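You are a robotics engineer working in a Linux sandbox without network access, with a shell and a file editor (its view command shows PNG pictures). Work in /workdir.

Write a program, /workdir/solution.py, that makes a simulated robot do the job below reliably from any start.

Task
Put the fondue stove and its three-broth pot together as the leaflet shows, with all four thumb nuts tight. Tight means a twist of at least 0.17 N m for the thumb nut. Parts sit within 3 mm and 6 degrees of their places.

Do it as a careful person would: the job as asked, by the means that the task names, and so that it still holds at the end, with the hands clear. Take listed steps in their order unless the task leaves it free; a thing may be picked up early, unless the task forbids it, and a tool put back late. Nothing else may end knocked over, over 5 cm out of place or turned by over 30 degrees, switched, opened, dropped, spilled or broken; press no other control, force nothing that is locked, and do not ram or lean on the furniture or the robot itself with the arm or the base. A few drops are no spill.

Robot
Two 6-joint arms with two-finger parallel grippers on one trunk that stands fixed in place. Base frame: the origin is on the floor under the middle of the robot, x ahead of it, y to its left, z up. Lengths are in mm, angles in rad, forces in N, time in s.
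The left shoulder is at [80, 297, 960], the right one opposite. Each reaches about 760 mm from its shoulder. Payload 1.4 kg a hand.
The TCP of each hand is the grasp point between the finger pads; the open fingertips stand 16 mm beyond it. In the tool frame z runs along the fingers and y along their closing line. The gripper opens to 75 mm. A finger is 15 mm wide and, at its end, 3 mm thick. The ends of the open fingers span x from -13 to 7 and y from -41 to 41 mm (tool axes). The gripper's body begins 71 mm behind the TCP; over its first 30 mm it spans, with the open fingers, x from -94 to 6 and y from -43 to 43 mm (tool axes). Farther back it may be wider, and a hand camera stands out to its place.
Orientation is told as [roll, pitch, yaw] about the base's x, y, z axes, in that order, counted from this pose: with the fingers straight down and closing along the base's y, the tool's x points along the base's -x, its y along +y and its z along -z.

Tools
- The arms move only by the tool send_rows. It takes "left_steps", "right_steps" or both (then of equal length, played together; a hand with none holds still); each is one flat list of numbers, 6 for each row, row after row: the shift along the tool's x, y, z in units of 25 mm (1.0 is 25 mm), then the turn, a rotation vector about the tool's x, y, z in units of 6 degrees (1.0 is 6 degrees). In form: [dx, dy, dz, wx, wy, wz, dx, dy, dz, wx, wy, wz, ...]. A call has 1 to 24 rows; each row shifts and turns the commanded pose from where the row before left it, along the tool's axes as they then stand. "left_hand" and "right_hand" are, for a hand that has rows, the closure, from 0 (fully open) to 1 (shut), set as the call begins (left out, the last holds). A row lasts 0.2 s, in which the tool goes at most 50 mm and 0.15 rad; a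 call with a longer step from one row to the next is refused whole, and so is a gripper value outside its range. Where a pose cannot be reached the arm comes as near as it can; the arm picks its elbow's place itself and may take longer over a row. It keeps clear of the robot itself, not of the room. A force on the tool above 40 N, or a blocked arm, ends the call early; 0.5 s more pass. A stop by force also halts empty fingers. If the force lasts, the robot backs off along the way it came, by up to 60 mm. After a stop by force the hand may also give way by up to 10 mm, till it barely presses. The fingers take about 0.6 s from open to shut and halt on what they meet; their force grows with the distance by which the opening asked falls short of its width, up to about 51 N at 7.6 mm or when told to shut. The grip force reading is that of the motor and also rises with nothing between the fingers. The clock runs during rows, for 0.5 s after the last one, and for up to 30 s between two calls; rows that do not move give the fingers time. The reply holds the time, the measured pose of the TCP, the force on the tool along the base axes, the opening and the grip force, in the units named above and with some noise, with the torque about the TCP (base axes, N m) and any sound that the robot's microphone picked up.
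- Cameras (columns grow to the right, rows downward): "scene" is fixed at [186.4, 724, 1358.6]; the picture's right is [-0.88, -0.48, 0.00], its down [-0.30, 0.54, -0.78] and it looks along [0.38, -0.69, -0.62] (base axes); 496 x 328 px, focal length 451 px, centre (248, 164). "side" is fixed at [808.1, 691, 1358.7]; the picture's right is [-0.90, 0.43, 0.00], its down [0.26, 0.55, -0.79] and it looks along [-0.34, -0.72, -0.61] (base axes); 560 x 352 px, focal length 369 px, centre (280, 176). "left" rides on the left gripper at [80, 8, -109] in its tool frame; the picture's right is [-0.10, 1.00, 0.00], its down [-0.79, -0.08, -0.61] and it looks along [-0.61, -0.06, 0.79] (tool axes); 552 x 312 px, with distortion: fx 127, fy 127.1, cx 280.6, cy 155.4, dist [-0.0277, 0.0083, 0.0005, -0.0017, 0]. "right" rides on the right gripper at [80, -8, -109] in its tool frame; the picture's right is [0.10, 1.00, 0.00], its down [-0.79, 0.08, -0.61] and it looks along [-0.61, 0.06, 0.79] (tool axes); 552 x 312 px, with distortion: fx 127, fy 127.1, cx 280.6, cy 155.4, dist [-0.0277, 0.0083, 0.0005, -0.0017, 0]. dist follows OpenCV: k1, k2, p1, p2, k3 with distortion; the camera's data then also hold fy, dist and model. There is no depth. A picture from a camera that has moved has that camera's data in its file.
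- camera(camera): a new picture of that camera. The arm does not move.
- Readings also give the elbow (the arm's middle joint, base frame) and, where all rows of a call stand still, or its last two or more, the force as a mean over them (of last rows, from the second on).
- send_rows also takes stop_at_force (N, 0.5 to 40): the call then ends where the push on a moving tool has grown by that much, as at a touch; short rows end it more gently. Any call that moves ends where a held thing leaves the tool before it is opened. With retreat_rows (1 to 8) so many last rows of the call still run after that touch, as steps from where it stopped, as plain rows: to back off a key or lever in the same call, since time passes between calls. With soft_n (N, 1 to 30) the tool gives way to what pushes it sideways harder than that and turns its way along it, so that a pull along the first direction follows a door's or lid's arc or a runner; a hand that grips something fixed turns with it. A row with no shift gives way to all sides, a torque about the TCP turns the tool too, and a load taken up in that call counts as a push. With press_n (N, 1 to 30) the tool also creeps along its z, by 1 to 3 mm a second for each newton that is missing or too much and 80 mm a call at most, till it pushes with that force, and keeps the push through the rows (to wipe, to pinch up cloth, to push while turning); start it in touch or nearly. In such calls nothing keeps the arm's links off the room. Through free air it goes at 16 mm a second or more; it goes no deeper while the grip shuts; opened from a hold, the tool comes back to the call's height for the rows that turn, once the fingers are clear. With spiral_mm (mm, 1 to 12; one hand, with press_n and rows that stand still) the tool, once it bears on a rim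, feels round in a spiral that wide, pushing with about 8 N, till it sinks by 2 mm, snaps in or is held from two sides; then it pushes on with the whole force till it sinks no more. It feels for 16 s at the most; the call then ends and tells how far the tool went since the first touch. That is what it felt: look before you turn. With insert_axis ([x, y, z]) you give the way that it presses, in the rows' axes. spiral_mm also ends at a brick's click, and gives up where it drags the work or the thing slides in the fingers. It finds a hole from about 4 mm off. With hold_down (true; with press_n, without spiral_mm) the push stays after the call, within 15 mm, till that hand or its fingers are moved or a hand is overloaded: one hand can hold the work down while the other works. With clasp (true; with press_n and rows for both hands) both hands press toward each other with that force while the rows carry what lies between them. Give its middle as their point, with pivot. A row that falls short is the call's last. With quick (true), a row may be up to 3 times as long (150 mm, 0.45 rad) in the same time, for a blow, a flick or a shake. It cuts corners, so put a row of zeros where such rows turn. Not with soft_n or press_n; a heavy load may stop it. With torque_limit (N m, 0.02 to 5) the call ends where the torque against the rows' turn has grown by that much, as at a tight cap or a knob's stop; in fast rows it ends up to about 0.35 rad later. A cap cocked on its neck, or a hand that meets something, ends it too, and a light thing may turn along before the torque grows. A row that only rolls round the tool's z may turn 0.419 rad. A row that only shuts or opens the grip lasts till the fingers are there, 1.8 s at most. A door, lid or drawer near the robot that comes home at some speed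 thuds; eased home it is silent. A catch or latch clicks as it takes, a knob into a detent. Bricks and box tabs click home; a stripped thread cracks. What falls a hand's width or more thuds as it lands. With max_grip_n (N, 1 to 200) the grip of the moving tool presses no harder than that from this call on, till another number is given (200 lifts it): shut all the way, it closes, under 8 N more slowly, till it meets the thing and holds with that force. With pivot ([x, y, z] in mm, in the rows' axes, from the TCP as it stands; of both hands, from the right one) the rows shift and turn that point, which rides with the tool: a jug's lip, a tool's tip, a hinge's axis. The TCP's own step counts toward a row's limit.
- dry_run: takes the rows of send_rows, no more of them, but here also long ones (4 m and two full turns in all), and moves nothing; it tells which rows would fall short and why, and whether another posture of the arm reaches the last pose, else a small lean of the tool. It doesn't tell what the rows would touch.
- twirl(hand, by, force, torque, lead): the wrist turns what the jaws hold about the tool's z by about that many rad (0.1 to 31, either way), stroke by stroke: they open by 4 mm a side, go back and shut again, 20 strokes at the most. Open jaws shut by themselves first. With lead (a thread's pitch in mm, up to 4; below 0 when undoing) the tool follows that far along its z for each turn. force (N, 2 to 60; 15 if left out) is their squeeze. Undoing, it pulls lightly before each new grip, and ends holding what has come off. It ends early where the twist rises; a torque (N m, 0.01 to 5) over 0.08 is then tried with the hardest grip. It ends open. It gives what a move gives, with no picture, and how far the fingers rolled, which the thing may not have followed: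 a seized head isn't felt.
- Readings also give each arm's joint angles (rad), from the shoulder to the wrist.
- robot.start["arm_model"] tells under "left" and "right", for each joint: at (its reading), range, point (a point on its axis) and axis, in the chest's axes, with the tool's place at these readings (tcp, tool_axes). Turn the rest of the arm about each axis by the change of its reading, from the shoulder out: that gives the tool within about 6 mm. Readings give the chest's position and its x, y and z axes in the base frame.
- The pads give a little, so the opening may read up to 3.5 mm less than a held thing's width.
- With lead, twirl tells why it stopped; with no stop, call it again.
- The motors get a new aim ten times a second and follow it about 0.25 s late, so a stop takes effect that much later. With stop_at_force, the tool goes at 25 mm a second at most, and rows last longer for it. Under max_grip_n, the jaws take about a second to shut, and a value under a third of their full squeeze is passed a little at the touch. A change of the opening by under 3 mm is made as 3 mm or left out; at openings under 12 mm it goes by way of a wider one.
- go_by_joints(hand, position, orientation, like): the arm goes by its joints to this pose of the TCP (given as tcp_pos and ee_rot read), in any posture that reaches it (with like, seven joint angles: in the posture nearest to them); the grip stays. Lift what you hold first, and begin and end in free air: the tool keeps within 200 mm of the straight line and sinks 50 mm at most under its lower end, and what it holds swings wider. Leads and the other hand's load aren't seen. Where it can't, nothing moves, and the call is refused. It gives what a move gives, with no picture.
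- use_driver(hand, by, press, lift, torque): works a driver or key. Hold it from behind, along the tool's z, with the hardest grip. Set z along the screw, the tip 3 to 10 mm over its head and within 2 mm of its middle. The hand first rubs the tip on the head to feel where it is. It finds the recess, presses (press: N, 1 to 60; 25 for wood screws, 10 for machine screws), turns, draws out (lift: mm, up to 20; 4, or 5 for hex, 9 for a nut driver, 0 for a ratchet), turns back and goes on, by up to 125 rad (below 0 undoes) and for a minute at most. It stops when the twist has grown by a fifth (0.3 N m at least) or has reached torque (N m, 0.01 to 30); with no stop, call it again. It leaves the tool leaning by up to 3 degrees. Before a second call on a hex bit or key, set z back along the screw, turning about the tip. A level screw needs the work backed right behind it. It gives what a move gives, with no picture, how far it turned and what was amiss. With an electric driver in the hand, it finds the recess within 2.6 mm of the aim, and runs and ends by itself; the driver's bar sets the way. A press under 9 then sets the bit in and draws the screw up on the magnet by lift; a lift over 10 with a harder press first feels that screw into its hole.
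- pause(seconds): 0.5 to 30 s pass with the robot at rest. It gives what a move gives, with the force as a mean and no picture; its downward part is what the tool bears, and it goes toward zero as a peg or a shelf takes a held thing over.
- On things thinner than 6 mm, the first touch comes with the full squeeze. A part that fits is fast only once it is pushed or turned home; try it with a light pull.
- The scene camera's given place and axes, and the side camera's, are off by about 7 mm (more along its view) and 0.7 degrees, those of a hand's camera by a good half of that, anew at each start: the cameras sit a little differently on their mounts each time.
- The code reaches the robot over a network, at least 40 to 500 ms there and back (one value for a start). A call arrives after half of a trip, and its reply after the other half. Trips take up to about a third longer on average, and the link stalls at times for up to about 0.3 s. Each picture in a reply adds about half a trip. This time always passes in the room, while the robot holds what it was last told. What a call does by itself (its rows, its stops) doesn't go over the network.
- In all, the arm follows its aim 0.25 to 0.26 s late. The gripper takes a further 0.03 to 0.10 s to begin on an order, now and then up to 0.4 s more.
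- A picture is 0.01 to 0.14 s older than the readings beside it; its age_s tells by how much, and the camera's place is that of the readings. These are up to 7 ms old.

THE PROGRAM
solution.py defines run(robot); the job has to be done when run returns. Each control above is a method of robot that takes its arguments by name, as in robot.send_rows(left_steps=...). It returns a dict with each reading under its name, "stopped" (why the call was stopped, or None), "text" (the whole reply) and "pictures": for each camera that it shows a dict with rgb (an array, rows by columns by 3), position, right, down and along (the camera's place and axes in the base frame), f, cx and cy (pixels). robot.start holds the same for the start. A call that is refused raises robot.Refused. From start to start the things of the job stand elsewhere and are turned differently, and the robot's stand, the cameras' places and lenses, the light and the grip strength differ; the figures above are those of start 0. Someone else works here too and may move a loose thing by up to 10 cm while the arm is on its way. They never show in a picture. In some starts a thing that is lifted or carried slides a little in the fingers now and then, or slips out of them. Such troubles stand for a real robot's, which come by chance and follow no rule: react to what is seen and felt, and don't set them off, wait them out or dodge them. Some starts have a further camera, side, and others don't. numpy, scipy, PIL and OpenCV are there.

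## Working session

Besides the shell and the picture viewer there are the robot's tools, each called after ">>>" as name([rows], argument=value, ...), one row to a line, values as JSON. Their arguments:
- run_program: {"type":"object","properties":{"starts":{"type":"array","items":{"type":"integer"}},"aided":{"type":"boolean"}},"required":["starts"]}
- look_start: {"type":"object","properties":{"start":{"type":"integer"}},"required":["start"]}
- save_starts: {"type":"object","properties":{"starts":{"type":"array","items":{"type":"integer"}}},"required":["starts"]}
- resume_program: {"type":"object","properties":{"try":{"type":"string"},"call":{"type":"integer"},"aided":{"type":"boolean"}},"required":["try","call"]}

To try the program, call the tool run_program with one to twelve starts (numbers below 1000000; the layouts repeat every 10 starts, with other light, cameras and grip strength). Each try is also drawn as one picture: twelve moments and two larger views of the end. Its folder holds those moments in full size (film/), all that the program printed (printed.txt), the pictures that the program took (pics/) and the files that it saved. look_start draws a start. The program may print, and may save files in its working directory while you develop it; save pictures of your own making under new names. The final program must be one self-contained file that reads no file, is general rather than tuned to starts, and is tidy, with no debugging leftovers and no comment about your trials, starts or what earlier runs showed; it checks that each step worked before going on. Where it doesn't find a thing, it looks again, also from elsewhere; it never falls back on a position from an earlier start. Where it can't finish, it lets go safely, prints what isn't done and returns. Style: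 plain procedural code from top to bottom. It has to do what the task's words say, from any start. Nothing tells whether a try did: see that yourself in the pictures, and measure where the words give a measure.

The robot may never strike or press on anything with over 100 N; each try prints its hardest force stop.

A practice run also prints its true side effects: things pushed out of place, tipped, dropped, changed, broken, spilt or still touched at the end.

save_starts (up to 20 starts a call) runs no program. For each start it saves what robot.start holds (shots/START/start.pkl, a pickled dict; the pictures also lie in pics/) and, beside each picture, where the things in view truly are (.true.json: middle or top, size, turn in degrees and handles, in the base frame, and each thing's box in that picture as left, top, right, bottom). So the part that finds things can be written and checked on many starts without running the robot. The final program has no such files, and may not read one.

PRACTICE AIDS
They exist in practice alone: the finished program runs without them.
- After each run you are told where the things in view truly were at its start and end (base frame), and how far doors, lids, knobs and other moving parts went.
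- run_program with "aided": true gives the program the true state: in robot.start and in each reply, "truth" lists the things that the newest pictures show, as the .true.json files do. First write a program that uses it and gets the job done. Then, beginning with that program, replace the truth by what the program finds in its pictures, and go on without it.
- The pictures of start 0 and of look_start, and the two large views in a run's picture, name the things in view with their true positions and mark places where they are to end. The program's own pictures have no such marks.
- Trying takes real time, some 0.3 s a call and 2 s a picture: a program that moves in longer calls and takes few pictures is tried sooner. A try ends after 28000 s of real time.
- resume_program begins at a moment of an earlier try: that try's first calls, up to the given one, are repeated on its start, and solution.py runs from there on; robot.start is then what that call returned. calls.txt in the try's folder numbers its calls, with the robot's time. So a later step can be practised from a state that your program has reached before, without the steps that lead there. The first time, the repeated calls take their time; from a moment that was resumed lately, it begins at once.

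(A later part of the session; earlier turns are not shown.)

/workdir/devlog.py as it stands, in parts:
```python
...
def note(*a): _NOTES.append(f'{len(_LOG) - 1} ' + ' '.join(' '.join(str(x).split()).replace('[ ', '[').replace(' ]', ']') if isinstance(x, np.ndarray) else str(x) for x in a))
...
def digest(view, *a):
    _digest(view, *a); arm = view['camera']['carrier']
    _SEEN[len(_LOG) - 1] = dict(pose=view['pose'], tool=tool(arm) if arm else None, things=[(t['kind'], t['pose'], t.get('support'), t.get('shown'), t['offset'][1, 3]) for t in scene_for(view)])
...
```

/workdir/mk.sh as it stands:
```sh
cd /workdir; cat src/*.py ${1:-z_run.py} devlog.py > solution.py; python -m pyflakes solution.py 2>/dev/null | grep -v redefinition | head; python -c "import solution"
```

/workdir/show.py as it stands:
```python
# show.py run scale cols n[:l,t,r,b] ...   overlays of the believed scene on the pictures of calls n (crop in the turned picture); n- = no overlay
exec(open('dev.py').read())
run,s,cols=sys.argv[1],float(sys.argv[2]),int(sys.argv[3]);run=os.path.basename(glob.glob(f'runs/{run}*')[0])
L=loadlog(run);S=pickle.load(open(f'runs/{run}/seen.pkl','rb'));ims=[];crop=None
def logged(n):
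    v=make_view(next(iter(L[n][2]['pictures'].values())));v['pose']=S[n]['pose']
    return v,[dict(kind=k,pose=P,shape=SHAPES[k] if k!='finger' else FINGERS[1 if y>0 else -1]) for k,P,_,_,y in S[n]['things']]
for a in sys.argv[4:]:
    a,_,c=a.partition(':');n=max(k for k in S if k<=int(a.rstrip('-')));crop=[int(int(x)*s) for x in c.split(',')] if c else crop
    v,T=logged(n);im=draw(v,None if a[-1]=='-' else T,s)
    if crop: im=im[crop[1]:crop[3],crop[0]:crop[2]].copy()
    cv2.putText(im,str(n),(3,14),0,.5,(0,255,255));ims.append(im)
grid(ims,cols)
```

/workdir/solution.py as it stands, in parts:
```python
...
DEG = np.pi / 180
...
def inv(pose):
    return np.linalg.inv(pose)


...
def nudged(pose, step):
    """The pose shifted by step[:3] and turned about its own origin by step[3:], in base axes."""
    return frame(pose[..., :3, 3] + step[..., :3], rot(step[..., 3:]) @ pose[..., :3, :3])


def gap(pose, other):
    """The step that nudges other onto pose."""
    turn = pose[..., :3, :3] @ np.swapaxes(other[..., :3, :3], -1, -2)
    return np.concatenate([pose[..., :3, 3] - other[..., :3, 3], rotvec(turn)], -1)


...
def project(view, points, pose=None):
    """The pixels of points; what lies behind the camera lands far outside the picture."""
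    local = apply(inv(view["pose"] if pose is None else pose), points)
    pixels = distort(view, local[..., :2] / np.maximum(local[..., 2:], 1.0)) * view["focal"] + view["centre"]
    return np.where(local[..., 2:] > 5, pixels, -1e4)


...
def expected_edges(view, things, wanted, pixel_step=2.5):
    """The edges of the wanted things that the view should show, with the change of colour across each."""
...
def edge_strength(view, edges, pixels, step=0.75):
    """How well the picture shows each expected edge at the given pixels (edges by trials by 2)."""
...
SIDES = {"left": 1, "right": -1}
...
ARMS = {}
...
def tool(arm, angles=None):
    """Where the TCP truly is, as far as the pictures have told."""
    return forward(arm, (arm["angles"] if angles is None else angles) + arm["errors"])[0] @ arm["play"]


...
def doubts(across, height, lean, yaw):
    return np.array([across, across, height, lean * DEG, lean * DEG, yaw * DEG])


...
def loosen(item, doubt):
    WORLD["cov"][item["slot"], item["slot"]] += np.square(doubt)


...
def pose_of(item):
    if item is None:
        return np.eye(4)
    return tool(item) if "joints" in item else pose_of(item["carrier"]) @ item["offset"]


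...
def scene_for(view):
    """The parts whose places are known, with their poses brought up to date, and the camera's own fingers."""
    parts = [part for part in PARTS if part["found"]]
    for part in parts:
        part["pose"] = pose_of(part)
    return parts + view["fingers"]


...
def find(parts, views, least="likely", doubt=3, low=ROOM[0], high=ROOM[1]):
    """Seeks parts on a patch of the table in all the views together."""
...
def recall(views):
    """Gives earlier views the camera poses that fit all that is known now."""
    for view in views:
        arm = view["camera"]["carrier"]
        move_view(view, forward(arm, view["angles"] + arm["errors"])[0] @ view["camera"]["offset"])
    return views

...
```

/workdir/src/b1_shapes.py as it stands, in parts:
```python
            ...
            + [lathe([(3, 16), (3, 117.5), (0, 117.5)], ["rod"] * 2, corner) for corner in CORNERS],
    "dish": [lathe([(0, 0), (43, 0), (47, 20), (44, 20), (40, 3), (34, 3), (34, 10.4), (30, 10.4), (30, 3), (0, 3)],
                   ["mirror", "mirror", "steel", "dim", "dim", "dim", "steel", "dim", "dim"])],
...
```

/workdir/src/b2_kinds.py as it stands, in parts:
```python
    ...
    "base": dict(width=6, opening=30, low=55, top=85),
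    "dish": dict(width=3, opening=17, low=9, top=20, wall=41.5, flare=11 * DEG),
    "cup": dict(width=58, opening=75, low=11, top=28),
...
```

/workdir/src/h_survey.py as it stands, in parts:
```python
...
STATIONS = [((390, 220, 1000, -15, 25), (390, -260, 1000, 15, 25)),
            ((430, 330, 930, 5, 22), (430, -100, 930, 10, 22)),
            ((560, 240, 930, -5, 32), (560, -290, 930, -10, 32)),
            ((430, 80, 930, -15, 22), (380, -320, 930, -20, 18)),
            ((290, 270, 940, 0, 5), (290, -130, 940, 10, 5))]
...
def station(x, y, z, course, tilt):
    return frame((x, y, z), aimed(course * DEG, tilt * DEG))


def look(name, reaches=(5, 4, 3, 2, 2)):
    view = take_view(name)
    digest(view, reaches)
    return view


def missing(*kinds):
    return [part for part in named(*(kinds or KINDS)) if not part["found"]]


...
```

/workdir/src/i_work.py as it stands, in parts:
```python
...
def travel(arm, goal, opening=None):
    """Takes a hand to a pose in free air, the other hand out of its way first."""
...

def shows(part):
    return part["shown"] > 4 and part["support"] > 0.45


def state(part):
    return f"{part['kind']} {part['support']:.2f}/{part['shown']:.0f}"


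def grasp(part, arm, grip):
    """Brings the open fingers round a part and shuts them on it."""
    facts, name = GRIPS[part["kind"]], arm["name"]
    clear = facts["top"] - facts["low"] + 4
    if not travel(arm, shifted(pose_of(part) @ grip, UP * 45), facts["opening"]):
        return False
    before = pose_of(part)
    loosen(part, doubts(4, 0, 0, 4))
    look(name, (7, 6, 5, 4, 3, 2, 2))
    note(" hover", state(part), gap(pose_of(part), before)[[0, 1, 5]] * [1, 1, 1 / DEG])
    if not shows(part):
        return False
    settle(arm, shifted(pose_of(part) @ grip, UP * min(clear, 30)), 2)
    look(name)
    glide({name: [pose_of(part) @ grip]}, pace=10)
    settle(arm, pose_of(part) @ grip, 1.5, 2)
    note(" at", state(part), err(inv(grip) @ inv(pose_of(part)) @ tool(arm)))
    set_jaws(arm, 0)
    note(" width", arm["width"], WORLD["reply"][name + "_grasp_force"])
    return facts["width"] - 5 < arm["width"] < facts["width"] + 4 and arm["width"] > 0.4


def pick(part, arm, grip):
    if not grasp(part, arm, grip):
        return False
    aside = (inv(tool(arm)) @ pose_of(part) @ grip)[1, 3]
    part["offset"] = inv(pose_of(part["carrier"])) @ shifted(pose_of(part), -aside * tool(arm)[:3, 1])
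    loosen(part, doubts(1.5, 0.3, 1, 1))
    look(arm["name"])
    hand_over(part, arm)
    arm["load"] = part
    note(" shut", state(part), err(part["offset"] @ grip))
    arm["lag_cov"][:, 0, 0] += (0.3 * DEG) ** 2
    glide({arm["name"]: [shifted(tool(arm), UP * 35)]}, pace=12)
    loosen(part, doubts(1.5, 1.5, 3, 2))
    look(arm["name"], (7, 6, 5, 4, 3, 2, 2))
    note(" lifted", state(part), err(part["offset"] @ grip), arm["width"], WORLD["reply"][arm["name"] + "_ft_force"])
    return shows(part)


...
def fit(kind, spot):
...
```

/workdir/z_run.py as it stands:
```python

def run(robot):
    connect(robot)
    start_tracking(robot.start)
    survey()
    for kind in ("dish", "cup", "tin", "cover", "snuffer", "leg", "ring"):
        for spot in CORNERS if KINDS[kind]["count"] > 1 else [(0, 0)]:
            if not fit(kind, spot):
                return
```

>>> run_program(starts=[6,9])

```text
start 6: the program ran to its end; ended at 68 s after 18 calls; force stops 0; side effects: none; picture: runs/008_start6/film.png
truly, at the start (base frame, mm): steel drip dish middle [577.0, 315.0, 750.0], turned 117.0 degrees; black burner cup middle [347.0, -124.0, 754.0], turned -80.0 degrees; blue fuel tin middle [325.0, -11.0, 759.0], turned -124.0 degrees; brass flame cover middle [423.0, 300.0, 749.0], turned 11.0 degrees; snuffer lid middle [309.0, 161.0, 751.0], turned -79.0 degrees; wooden leg middle [372.0, 201.0, 780.0], turned 23.0 degrees; wooden leg middle [429.0, 228.0, 780.0], turned -112.0 degrees; wooden leg middle [376.0, 83.0, 780.0], turned 104.0 degrees; wooden leg middle [373.0, 147.0, 780.0], turned 142.0 degrees; black support ring middle [598.0, 145.0, 745.0], turned -88.0 degrees; red enamel pot middle [583.0, -242.0, 785.0], turned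 -3.0 degrees; three-way divider middle [305.0, -435.0, 788.0], turned 104.0 degrees; splash guard middle [362.0, -246.0, 751.0], turned -90.0 degrees; thumb nut middle [303.0, 356.0, 746.0], turned -45.0 degrees; thumb nut middle [388.0, 367.0, 746.0], turned 45.0 degrees; thumb nut middle [455.0, 178.0, 746.0], turned 86.0 degrees
truly, at the end (base frame, mm): steel drip dish middle [640.0, 318.0, 750.0], turned 118.0 degrees; black burner cup middle [347.0, -124.0, 754.0], turned -80.0 degrees; blue fuel tin middle [325.0, -11.0, 759.0], turned -124.0 degrees; brass flame cover middle [423.0, 300.0, 749.0], turned 11.0 degrees; snuffer lid middle [309.0, 161.0, 751.0], turned -79.0 degrees; wooden leg middle [372.0, 201.0, 780.0], turned 23.0 degrees; wooden leg middle [429.0, 228.0, 780.0], turned -112.0 degrees; wooden leg middle [376.0, 83.0, 780.0], turned 104.0 degrees; wooden leg middle [373.0, 147.0, 780.0], turned 142.0 degrees; black support ring middle [598.0, 145.0, 745.0], turned -88.0 degrees; red enamel pot middle [583.0, -242.0, 785.0], turned -3.0 degrees; three-way divider middle [305.0, -435.0, 788.0], turned 104.0 degrees; splash guard middle [362.0, -246.0, 751.0], turned -90.0 degrees; thumb nut middle [303.0, 356.0, 746.0], turned -45.0 degrees; thumb nut middle [388.0, 367.0, 746.0], turned 45.0 degrees; thumb nut middle [455.0, 178.0, 746.0], turned 86.0 degrees
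DEV calls 19 pics 11 real 101 cpu 70

start 9: the program ran to its end; ended at 75 s after 25 calls; force stops 0; side effects: st dish is still touched; picture: runs/008_start9/film.png
truly, at the start (base frame, mm): steel drip dish middle [515.0, 261.0, 750.0], turned -164.0 degrees; black burner cup middle [307.0, -159.0, 754.0], turned -10.0 degrees; blue fuel tin middle [342.0, -75.0, 759.0], turned -82.0 degrees; brass flame cover middle [293.0, 15.0, 749.0], turned 154.0 degrees; snuffer lid middle [338.0, 107.0, 751.0], turned -111.0 degrees; wooden leg middle [345.0, 232.0, 780.0], turned -97.0 degrees; wooden leg middle [656.0, 265.0, 780.0], turned -107.0 degrees; wooden leg middle [678.0, 219.0, 780.0], turned -113.0 degrees; wooden leg middle [280.0, 321.0, 780.0], turned 148.0 degrees; black support ring middle [536.0, 98.0, 745.0], turned -97.0 degrees; red enamel pot middle [612.0, -405.0, 785.0], turned -85.0 degrees; three-way divider middle [355.0, -451.0, 788.0], turned -107.0 degrees; splash guard middle [337.0, -289.0, 751.0], turned -88.0 degrees; thumb nut middle [403.0, 133.0, 746.0], turned -153.0 degrees; thumb nut middle [338.0, 299.0, 746.0], turned 158.0 degrees; thumb nut middle [400.0, 41.0, 746.0], turned 27.0 degrees
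truly, at the end (base frame, mm): steel drip dish middle [512.0, 261.0, 787.0], turned -164.0 degrees; black burner cup middle [307.0, -159.0, 754.0], turned -10.0 degrees; blue fuel tin middle [342.0, -75.0, 759.0], turned -82.0 degrees; brass flame cover middle [293.0, 15.0, 749.0], turned 154.0 degrees; snuffer lid middle [338.0, 107.0, 751.0], turned -111.0 degrees; wooden leg middle [345.0, 232.0, 780.0], turned -97.0 degrees; wooden leg middle [656.0, 265.0, 780.0], turned -107.0 degrees; wooden leg middle [678.0, 219.0, 780.0], turned -113.0 degrees; wooden leg middle [280.0, 321.0, 780.0], turned 148.0 degrees; black support ring middle [536.0, 98.0, 745.0], turned -97.0 degrees; red enamel pot middle [612.0, -405.0, 785.0], turned -85.0 degrees; three-way divider middle [355.0, -451.0, 788.0], turned -107.0 degrees; splash guard middle [337.0, -289.0, 751.0], turned -88.0 degrees; thumb nut middle [403.0, 133.0, 746.0], turned -153.0 degrees; thumb nut middle [338.0, 299.0, 746.0], turned 158.0 degrees; thumb nut middle [400.0, 41.0, 746.0], turned 27.0 degrees
DEV calls 26 pics 14 real 109 cpu 72
```

```bash
cd /workdir && export OMP_NUM_THREADS=1 && cat runs/008_start6/notes.txt runs/008_start9/notes.txt; python show.py 008_start9 3 2 18:130,60,430,250 20 23 25
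```

```text
15 survey bas62 pot34 rin69 tin57 cov42 cup61 snu51 gua38 dis40 leg44 leg43 leg39 leg39 nut47 nut46 nut45 nut44 div47
15 fit dish (0, 0) left cost 2.8 tilt 27
18  hover dish 0.01/234 [0. 0. -0.]
15 survey bas59 pot37 rin66 tin57 cov46 cup53 snu59 gua28 dis45 leg50 leg49 leg45 leg43 nut52 nut50 nut42 nut35 div41
15 fit dish (0, 0) left cost 2.8 tilt 27
18  hover dish 0.64/216 [0.2 0.2 -0.]
21  at dish 0.60/215 [0.2 -1.5 0.7 0.1 0.1 0.]
22  width 3.1 53.5
23  shut dish 0.12/189 [0.3 -0.3 -1.2 0.1 0.1 -0.2]
25  lifted dish 0.07/188 [0.4 -0.3 -1.2 0.1 0.1 -0.1] 3.1 [0.0, -0.6, -2.9]
```

View /workdir/v/m.png

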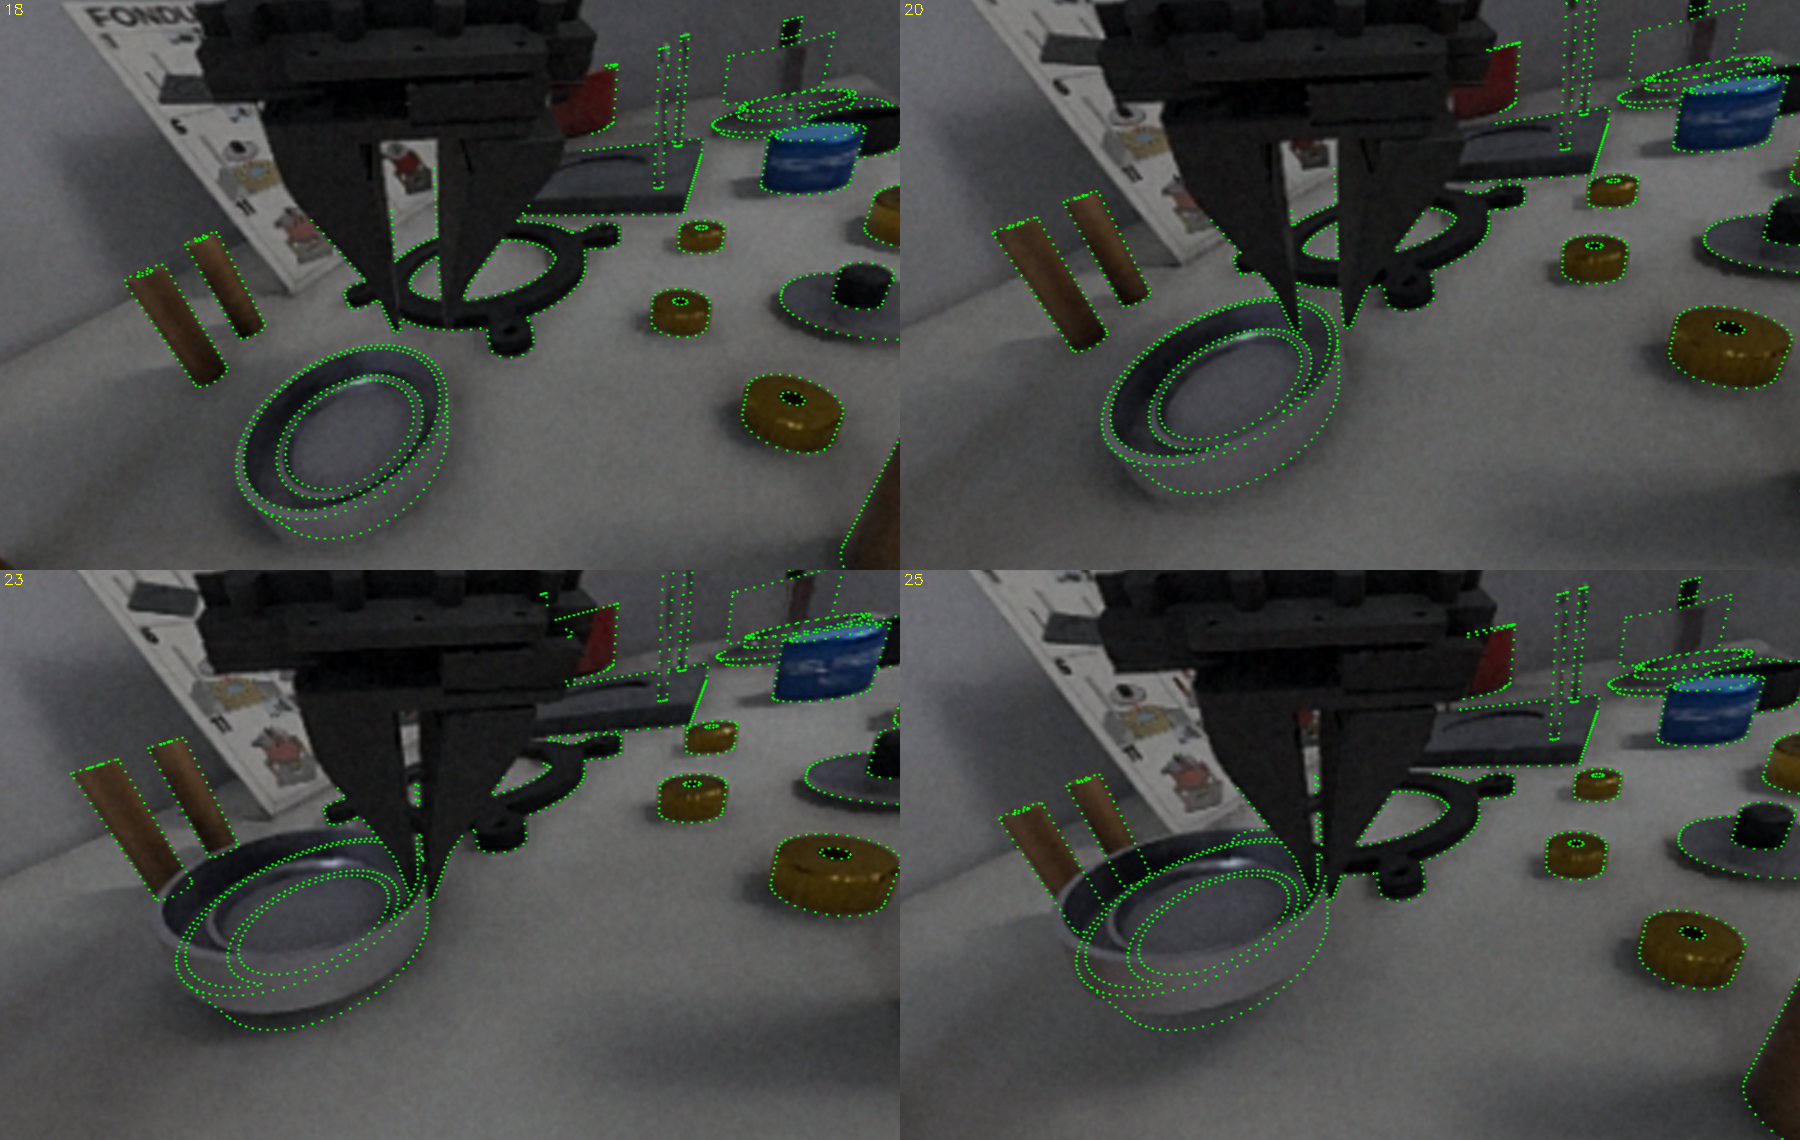

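```bash
cd /workdir && export OMP_NUM_THREADS=1 OPENBLAS_NUM_THREADS=1
python - <<'E'
s=open('/workdir/src/b1_shapes.py').read()
s=s.replace('(0, 0), (43, 0), (47, 20), (44, 20), (40, 3)','(0, 0), (47, 0), (47, 20), (44, 20), (44, 3)')
open('/workdir/src/b1_shapes.py','w').write(s)
s=open('/workdir/src/b2_kinds.py').read()
s=s.replace('opening=17, low=9, top=20, wall=41.5, flare=11 * DEG','opening=17, low=8, top=20, wall=45.5')
open('/workdir/src/b2_kinds.py','w').write(s)
s=open('/workdir/src/h_survey.py').read()
s+='''

def shows(part):
    return part["shown"] > 4 and part["support"] > 0.45


def regain(part, view, pivot, doubt):
    """Fits a part that has shifted or turned about a pivot by more than its edges can be followed."""
    dice = np.random.default_rng(0)
    for scale in (1, 0.5, 0.25):
        things = scene_for(view)
        edges = expected_edges(view, things, [k for k, thing in enumerate(things) if thing is part], 4)
        moves = nudged(pivot, dice.normal(size=(1500, 6)) * doubt * scale) @ inv(pivot)
        points = edges["world"][:, None, None] @ np.swapaxes(moves[:, :3, :3], 1, 2)
        strength = edge_strength(view, edges, project(view, points[:, :, 0] + moves[:, :3, 3]), 1 + scale)
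        best = moves[(edges["worth"] @ np.clip(strength, 0, 0.25)).argmax()]
        part["offset"] = inv(pose_of(part["carrier"])) @ best @ pose_of(part)
    loosen(part, doubt / 2)
    digest(view)


def search(parts, views=()):
    """Looks for parts that are not where they were: first round their old places, then all over the table."""
    for part in parts:
        place = pose_of(part)[:2, 3]
        if views:
            find([part], views, "sure", 3, place - 120, place + 120)
        note("search near", part["kind"], part["score"], pose_of(part)[:2, 3] - place)
    views = []
    for places in STATIONS:
        for name, place in zip(SIDES, places):
            if missing() and not ARMS[name]["load"] and travel(ARMS[name], station(*place), 75):
                views.append(look(name))
        if missing() and len(views) > 2:
            find(missing(), recall(views), "sure" if places is not STATIONS[-1] else "likely")
            note("search far", [(part["kind"], round(part["score"], 2)) for part in parts])
'''
open('/workdir/src/h_survey.py','w').write(s)
s=open('/workdir/src/i_work.py').read()
s=s.replace('''def shows(part):
    return part["shown"] > 4 and part["support"] > 0.45


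''','')
s=s.replace('''    look(name, (7, 6, 5, 4, 3, 2, 2))
    note(" hover", state(part), gap(pose_of(part), before)[[0, 1, 5]] * [1, 1, 1 / DEG])
    if not shows(part):
        return False
''','''    view = look(name, (7, 6, 5, 4, 3, 2, 2))
    note(" hover", state(part), gap(pose_of(part), before)[[0, 1, 5]] * [1, 1, 1 / DEG])
    if not shows(part):
        search([part], [view])
        return False
''')
s=s.replace('''    loosen(part, doubts(1.5, 0.3, 1, 1))
    look(arm["name"])
''','''    loosen(part, doubts(1.5, 0.3, 1, 1))
    view = look(arm["name"])
    if not shows(part):
        regain(part, view, tool(arm), doubts(2, 1, 6, 6))
''').replace('''    look(arm["name"], (7, 6, 5, 4, 3, 2, 2))
    note(" lifted"''','''    view = look(arm["name"], (7, 6, 5, 4, 3, 2, 2))
    if not shows(part):
        regain(part, view, tool(arm), doubts(3, 3, 6, 6))
    note(" lifted"''')
open('/workdir/src/i_work.py','w').write(s)
s=open('/workdir/z_run.py').read()
s=s.replace('''            if not fit(kind, spot):
                return''','''            for attempt in range(3):
                if fit(kind, spot):
                    break
                if any(arm["width"] < arm["opening"] - 2 or arm["opening"] == 0 for arm in ARMS.values()):
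                    return''')
open('/workdir/z_run.py','w').write(s)
E
bash mk.sh
```

```text
(no output)
```

>>> run_program(starts=[6,9])

```text
start 6: the program ran to its end; ended at 738 s after 323 calls; force stops 0; side effects: none; picture: runs/009_start6/film.png
truly, at the start (base frame, mm): steel drip dish middle [577.0, 315.0, 750.0], turned 117.0 degrees; black burner cup middle [347.0, -124.0, 754.0], turned -80.0 degrees; blue fuel tin middle [325.0, -11.0, 759.0], turned -124.0 degrees; brass flame cover middle [423.0, 300.0, 749.0], turned 11.0 degrees; snuffer lid middle [309.0, 161.0, 751.0], turned -79.0 degrees; wooden leg middle [372.0, 201.0, 780.0], turned 23.0 degrees; wooden leg middle [429.0, 228.0, 780.0], turned -112.0 degrees; wooden leg middle [376.0, 83.0, 780.0], turned 104.0 degrees; wooden leg middle [373.0, 147.0, 780.0], turned 142.0 degrees; black support ring middle [598.0, 145.0, 745.0], turned -88.0 degrees; red enamel pot middle [583.0, -242.0, 785.0], turned -3.0 degrees; three-way divider middle [305.0, -435.0, 788.0], turned 104.0 degrees; splash guard middle [362.0, -246.0, 751.0], turned -90.0 degrees; thumb nut middle [303.0, 356.0, 746.0], turned -45.0 degrees; thumb nut middle [388.0, 367.0, 746.0], turned 45.0 degrees; thumb nut middle [455.0, 178.0, 746.0], turned 86.0 degrees
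truly, at the end (base frame, mm): steel drip dish middle [502.0, -50.0, 762.0], turned 50.0 degrees; black burner cup middle [503.0, -50.0, 770.0], turned -121.0 degrees; blue fuel tin middle [504.0, -50.0, 779.0], turned -113.0 degrees; brass flame cover middle [504.0, -50.0, 793.0], turned 31.0 degrees; snuffer lid middle [309.0, 161.0, 751.0], turned -79.0 degrees; wooden leg middle [372.0, 201.0, 780.0], turned 23.0 degrees; wooden leg middle [434.0, 17.0, 798.0], turned -161.0 degrees; wooden leg middle [569.0, 17.0, 798.0], turned 37.0 degrees; wooden leg middle [569.0, -117.0, 798.0], turned 47.0 degrees; black support ring middle [598.0, 145.0, 745.0], turned -88.0 degrees; red enamel pot middle [583.0, -242.0, 785.0], turned -3.0 degrees; three-way divider middle [305.0, -435.0, 788.0], turned 104.0 degrees; splash guard middle [362.0, -246.0, 751.0], turned -90.0 degrees; thumb nut middle [303.0, 356.0, 746.0], turned -45.0 degrees; thumb nut middle [388.0, 367.0, 746.0], turned 45.0 degrees; thumb nut middle [455.0, 178.0, 746.0], turned 86.0 degrees
DEV calls 324 pics 101 real 640 cpu 154

start 9: the program ran to its end; ended at 210 s after 106 calls; force stops 0; side effects: none; picture: runs/009_start9/film.png
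truly, at the start (base frame, mm): steel drip dish middle [515.0, 261.0, 750.0], turned -164.0 degrees; black burner cup middle [307.0, -159.0, 754.0], turned -10.0 degrees; blue fuel tin middle [342.0, -75.0, 759.0], turned -82.0 degrees; brass flame cover middle [293.0, 15.0, 749.0], turned 154.0 degrees; snuffer lid middle [338.0, 107.0, 751.0], turned -111.0 degrees; wooden leg middle [345.0, 232.0, 780.0], turned -97.0 degrees; wooden leg middle [656.0, 265.0, 780.0], turned -107.0 degrees; wooden leg middle [678.0, 219.0, 780.0], turned -113.0 degrees; wooden leg middle [280.0, 321.0, 780.0], turned 148.0 degrees; black support ring middle [536.0, 98.0, 745.0], turned -97.0 degrees; red enamel pot middle [612.0, -405.0, 785.0], turned -85.0 degrees; three-way divider middle [355.0, -451.0, 788.0], turned -107.0 degrees; splash guard middle [337.0, -289.0, 751.0], turned -88.0 degrees; thumb nut middle [403.0, 133.0, 746.0], turned -153.0 degrees; thumb nut middle [338.0, 299.0, 746.0], turned 158.0 degrees; thumb nut middle [400.0, 41.0, 746.0], turned 27.0 degrees
truly, at the end (base frame, mm): steel drip dish middle [502.0, -100.0, 762.0], turned 105.0 degrees; black burner cup middle [503.0, -100.0, 770.0], turned -71.0 degrees; blue fuel tin middle [503.0, -100.0, 779.0], turned -53.0 degrees; brass flame cover middle [293.0, 15.0, 749.0], turned 154.0 degrees; snuffer lid middle [338.0, 107.0, 751.0], turned -111.0 degrees; wooden leg middle [345.0, 232.0, 780.0], turned -97.0 degrees; wooden leg middle [656.0, 265.0, 780.0], turned -107.0 degrees; wooden leg middle [678.0, 219.0, 780.0], turned -113.0 degrees; wooden leg middle [280.0, 321.0, 780.0], turned 148.0 degrees; black support ring middle [536.0, 98.0, 745.0], turned -97.0 degrees; red enamel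 pot middle [612.0, -405.0, 785.0], turned -85.0 degrees; three-way divider middle [355.0, -451.0, 788.0], turned -107.0 degrees; splash guard middle [337.0, -289.0, 751.0], turned -88.0 degrees; thumb nut middle [403.0, 133.0, 746.0], turned -153.0 degrees; thumb nut middle [338.0, 299.0, 746.0], turned 158.0 degrees; thumb nut middle [400.0, 41.0, 746.0], turned 27.0 degrees
DEV calls 107 pics 36 real 216 cpu 86
```

```bash
cd /workdir && cut -c1-150 runs/009_start9/notes.txt | head -120
```

```text
15 survey bas59 pot38 rin66 tin57 cov47 cup55 snu59 gua30 dis45 leg51 leg49 leg47 leg43 nut52 nut50 nut43 nut36 div41
15 fit dish (0, 0) left cost 3.4 tilt 35
18  hover dish 0.64/204 [-0.1 -0.6 -0.]
21  at dish 0.56/190 [-0.1 -0.4 -0.1 -0.2 0.1 -0.1]
22  width 3.1 53.7
23  shut dish 0.59/152 [1. 0.5 -0.3 0.8 0.1 -0.4]
25  lifted dish 0.71/155 [0.9 0.5 -0.5 0.7 0.3 -0.3] 3.1 [-0.3, -0.1, -2.7]
28  over dish 0.68/123 base 0.77/208 [-2.7 -1.7 18.1 0.6 0.9 -0.1]
37  peck dish 0.74/120 [0. 0.] [1. -0.5 4.5] [-0.3 0. -6.2] [-0.1 0.1 -0.1]
38  down [-0.5 0.1 -4.1 -0.2 -0.1 -0.] [-7.7, 5.6, 9.8]
39  seen dish 0.63/97 [-0.2 1. -2.6 -0.3 0. -0.1]
43  left dish 0.75/136 [-0.3 1. -1.4 -0.2 0.3 -0.2] base [505.1 -101.9 740. -0. 0. -0.3]
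43 fit cup (0, 0) right cost 2.8 tilt 15
48  hover cup 0.90/67 [-1.5 3. -0.]
51  at cup 0.76/76 [0.4 0. -0.5 -0. 0. 0.2]
52  width 57.0 53.5
53  shut cup 0.86/58 [-1.8 -0.1 0.3 -0.1 0.6 -0.4]
55  lifted cup 0.96/59 [-3.5 0.2 1.3 0. 2.6 -0.4] 57.0 [0.9, -0.6, -1.6]
57  over cup 0.87/46 base 0.70/217 [0.6 3.9 24.7 0.8 -0.6 -0.1]
63  peck cup 0.60/28 [0. 0.] [-0.4 0.4 4.1] [0.1 1.7 -8.1] [0.2 -0.1 0.2]
64  down [-0.6 1.3 -2.9 0.3 0.2 -0.1] [-1.0, -0.6, 10.8]
65  seen cup 0.67/6 [-0. 2.1 -2.3 0.2 0.3 -0.1]
69  left cup 0.50/29 [1.3 2.1 -2. -0.6 0.8 -0.1] base [504. -102.5 740. 0. 0. -0.7]
69 fit tin (0, 0) right cost 2.3 tilt 20
71  hover tin 1.00/101 [0.6 -0.5 0.]
74  at tin 0.96/106 [-0.5 0.2 -0.4 0.1 -0.2 -0.1]
75  width 48.4 54.1
76  shut tin 0.79/97 [0.1 -0.1 -0.2 -0.6 -0.2 -0.]
78  lifted tin 0.81/99 [0.3 -0.6 0.1 -1.2 -0.5 0.2] 48.4 [0.2, -0.1, -2.2]
80  over tin 0.69/97 base 0.64/222 [0.6 -1.2 38.9 1.4 -0.5 -0.4]
89  peck tin 0.75/98 [0. 0.] [1.5 0.9 5.5] [-1.3 -0.3 -6.9] [-0. 0. 0.1]
90  down [-1.1 0.4 -1.4 0.1 0.2 -0.2] [-0.1, -0.8, 13.1]
91  seen tin 0.59/72 [-0.9 0.9 0.1 0.8 -0.3 0.]
95  left tin 0.63/74 [-1.1 2. 2.5 1.8 -0.6 -0.] base [504.1 -103.7 740. 0. 0. -0.8]
95 fit cover (0, 0) right cost 2.1 tilt 25
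97  hover cover 0.90/94 [-0.8 0.2 -0.]
105  at cover 0.81/83 [9.7 -31.1 -43.8 5.9 5.4 -3.1]
106  width 0.0 42.2
```

```bash
cd /workdir && export OMP_NUM_THREADS=1 && cut -c1-130 runs/009_start6/notes.txt | grep -v -e '  at ' -e width -e ' shut ' | sed -n '1,6p;22,200p' | head -90; cat > txt.py <<'E'
import pickle,sys,glob
L=pickle.load(open(glob.glob(f'runs/{sys.argv[1]}*/log.pkl')[0],'rb'))
for n in sys.argv[2:]:
    name,k,r=L[int(n)];print(n,name,{a:(len(b)//6 if isinstance(b,list) else b) for a,b in k.items()},'|',' / '.join(l for l in r['text'].split('\n') if not l.startswith(('left_','right_','chest','t:')))[:500])
E
python txt.py 009_start9 98 99 103
```

```text
15 survey bas62 pot33 rin70 tin59 cov44 cup62 snu54 gua38 dis41 leg46 leg45 leg43 leg40 nut50 nut48 nut47 nut44 div46
15 fit dish (0, 0) left cost 3.4 tilt 25
18  hover dish 0.60/245 [1.9 -1.1 0.]
27  lifted dish 0.55/209 [-0.4 -0.5 -2. -0.2 0.2 0.1] 2.8 [0.6, 0.7, -2.7]
30  over dish 0.60/210 base 0.61/176 [1.7 2. 19.7 0.8 0.5 0.8]
36  peck dish 0.59/211 [0. 0.] [-0.1 -0. 3.9] [0.1 -2.3 -4.5] [-0.6 -0. -0.2]
93  peck tin 0.73/91 [0. 0.] [-0.9 -0.5 3.1] [-0.4 0.8 -6.9] [-0.1 0.2 0.1]
94  down [-1.1 1.4 -1.8 0.5 0.3 0.1] [-1.2, -2.7, 15.7]
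95  seen tin 0.68/63 [-0.4 0.8 -0.2 0.9 0.2 -0.1]
99  left tin 0.87/74 [-0.3 0.5 1.7 0.5 0.8 0.1] base [496.8 -49.1 740. 0. 0. -0.1]
99 fit cover (0, 0) left cost 2.3 tilt 35
102  hover cover 0.83/90 [1.7 -1.2 -0.]
111  lifted cover 0.80/64 [0.7 -0.3 1.4 -0.1 -0.1 0.1] 56.8 [0.3, -0.9, -1.7]
113  over cover 0.93/65 base 0.65/202 [-0.2 -0.8 27.9 0.7 -0.5 -0.5]
117  peck cover 0.98/64 [0. 0.] [-0.1 0.7 3.8] [1.4 0. -8.4] [0. -0. 0.2]
118  down [1.8 -2.7 -3.5 -0.5 -0.3 -0.1] [-1.5, 0.7, 7.4]
119  seen cover 0.95/53 [2.5 -2.6 -2.4 -0.4 -1.2 -0.2]
123  left cover 0.95/79 [2.2 -2.8 -1.6 -0.7 -0.2 -0.3] base [496.8 -49.1 740. 0. 0. -0.2]
123 fit snuffer (0, 0) right cost 3.1 tilt 30
127  hover snuffer 0.42/68 [-1.1 -0.9 -0.]
127 search near snuffer 0.4955328961528798 [0. 0.]
140 search far [('snuffer', np.float64(0.27))]
146 search far [('snuffer', np.float64(0.3))]
152 search far [('snuffer', np.float64(0.29))]
158 search far [('snuffer', np.float64(0.46))]
158 fit snuffer (0, 0) right cost 3.2 tilt 30
160  hover snuffer 0.43/70 [0.3 -2.5 -0.]
160 search near snuffer 0.49973537051488476 [0. 0.]
173 search far [('snuffer', np.float64(0.28))]
179 search far [('snuffer', np.float64(0.28))]
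185 search far [('snuffer', np.float64(0.28))]
191 search far [('snuffer', np.float64(0.47))]
191 fit snuffer (0, 0) right cost 3.2 tilt 30
193  hover snuffer 0.34/70 [0. 0. 0.]
193 search near snuffer 0.42603769630351396 [0. 0.]
206 search far [('snuffer', np.float64(0.31))]
212 search far [('snuffer', np.float64(0.31))]
218 search far [('snuffer', np.float64(0.31))]
224 search far [('snuffer', np.float64(0.47))]
224 fit leg [67. 67.] left cost 1.3 tilt 45
227  hover leg 0.94/86 [0.3 0.2 -0.]
234  lifted leg 0.94/57 [1.3 0. -0.6 0.6 -0.6 -0.4] 20.8 [0.1, 0.0, -3.0]
236  over leg 0.82/57 base 0.80/182 [-2.9 -2.1 115.7 0.4 1.4 0.5]
244  peck leg 0.83/57 [0. 0.] [0.1 0.2 4.4] [2.7 -2. -6.6] [-0.2 -0.6 -0.3]
245  down [3.5 1.8 -1.6 0.3 -0.8 -0.] [-9.8, 3.8, 13.1]
246  seen leg 0.93/56 [2.6 1.5 0.9 0.5 -1.2 -0.3]
250  left leg 0.92/80 [1.8 1.3 1.4 -0. -0.4 -0.4] base [496.4 -49.4 740.1 -0. 0. -0.3]
250 fit leg [67. -67.] right cost 1.2 tilt 45
254  hover leg 0.98/62 [0.3 1.1 -0.]
261  lifted leg 0.92/36 [-0.5 -0.1 -0.7 -0.6 -0.2 0.5] 19.6 [0.4, -0.4, -3.1]
264  over leg 0.89/54 base 0.77/88 [-0.1 3. 121.7 1.1 -1. -1.3]
274  peck leg 0.91/53 [0. 0.] [1.2 0.1 7.7] [0.4 0.7 -6.9] [0.2 -0.3 0.1]
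275  down [-1. 1.7 0.4 1.1 0.2 -0.2] [-5.3, 0.0, 10.3]
276  seen leg 0.96/52 [-0. 0.7 2. 0.9 0.4 0.]
280  left leg 0.97/78 [0. 0.7 2.7 2.3 -0.1 0.1] base [496.6 -48.4 740.1 -0. 0. -0.1]
280 fit leg [-67. 67.] left cost 1.1 tilt 25
283  hover leg 0.99/68 [0.2 0.1 0.]
290  lifted leg 0.89/56 [0.9 -0.4 -0.7 -0.4 -1.3 -0.] 20.8 [0.5, -0.7, -3.1]
292  over leg 0.66/48 base 0.83/147 [-1.1 -4.1 119.3 0.3 -1. -0.]
302  peck leg 0.72/51 [0. 0.] [-1. -0.2 3.5] [0.3 0.9 -9.5] [-0. 0. 0.1]
303  down [-3.2 -1. -1.1 -0.2 0.3 0.4] [-2.1, 2.6, 21.8]
304  seen leg 0.75/49 [-1.5 -0.2 1.6 0.2 -0.2 0.]
308  left leg 0.89/59 [-0.6 -0.1 3.3 0.6 -1.3 0.2] base [496.6 -50.9 740.1 -0. 0. -0.3]
308 fit leg [-67. -67.] right cost 1.0 tilt 40
312  hover leg 1.00/69 [0.4 -0.1 0.]
98 send_rows {'right_steps': 5} | right hand out of reach, approached as far as the arm can: row 1 (row 1: the arm would meet the robot's body; short by 5.0 mm and 0.017 rad) / right joints allow a turn about the tool's z of: [0.0, -2.094]
99 send_rows {'right_steps': 5} | right hand out of reach, approached as far as the arm can: row 4 (row 4: the arm would meet the robot's body; short by 6.0 mm and 0.0 rad) / right joints allow a turn about the tool's z of: [0.0, -1.92]
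103 send_rows {'right_steps': 6} | right hand out of reach, approached as far as the arm can: row 4 (row 4: the arm would meet the robot's body; short by 9.0 mm and 0.017 rad) / right joints allow a turn about the tool's z of: [0.0, -1.571]
```

```bash
cd /workdir && export OMP_NUM_THREADS=1 && python show.py 009_start6 4.5 2 127:190,110,370,230 127- 30:130,130,310,250 30- 292:200,90,380,210 292-
```

```text
(no output)
```

```bash
cd /workdir && cut -c1-130 runs/009_start6/notes.txt | tail -n 6; python txt.py 009_start6 313 314 320; python - <<'E'
import json,glob
seen={}
for f in glob.glob('/workdir/shots/6/pics/*.true.json'):
    for t in json.load(open(f))['things']: seen[t['name']]=t.get('size')
print(seen)
E
```

```text
304  seen leg 0.75/49 [-1.5 -0.2 1.6 0.2 -0.2 0.]
308  left leg 0.89/59 [-0.6 -0.1 3.3 0.6 -1.3 0.2] base [496.6 -50.9 740.1 -0. 0. -0.3]
308 fit leg [-67. -67.] right cost 1.0 tilt 40
312  hover leg 1.00/69 [0.4 -0.1 0.]
322  at leg 1.00/47 [-130.3 -2.5 -170. 0.4 0.9 0.2]
323  width 0.0 36.6
313 send_rows {'right_steps': 17} | right hand out of reach, approached as far as the arm can: row 1 (row 1: the arm can't take that pose from this posture; short by 7.0 mm and 0.0 rad) / right joints allow a turn about the tool's z of: [0.524, -0.349]
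314 send_rows {'right_steps': 24} | right hand out of reach, approached as far as the arm can: row 1 (row 1: the arm can't take that pose from this posture; short by 46.0 mm and 0.017 rad) / right joints allow a turn about the tool's z of: [2.094, -2.094]
320 send_rows {'right_steps': 4} | right joints allow a turn about the tool's z of: [2.094, -2.094]
{'steel drip dish': [94.0, 94.0, 20.0], 'black burner cup': [58.0, 58.0, 28.0], 'blue fuel tin': [50.0, 50.0, 38.0], 'brass flame cover': [58.0, 58.0, 19.0], 'snuffer lid': [50.0, 50.0, 22.0], 'wooden leg': [22.0, 22.0, 80.0], 'black support ring': [159.0, 159.0, 10.0], 'red enamel pot': [200.0, 140.0, 90.0], 'three-way divider': [114.0, 99.0, 96.0], 'splash guard': [144.0, 144.0, 23.0], 'thumb nut': [25.0, 25.0, 13.0]}
```

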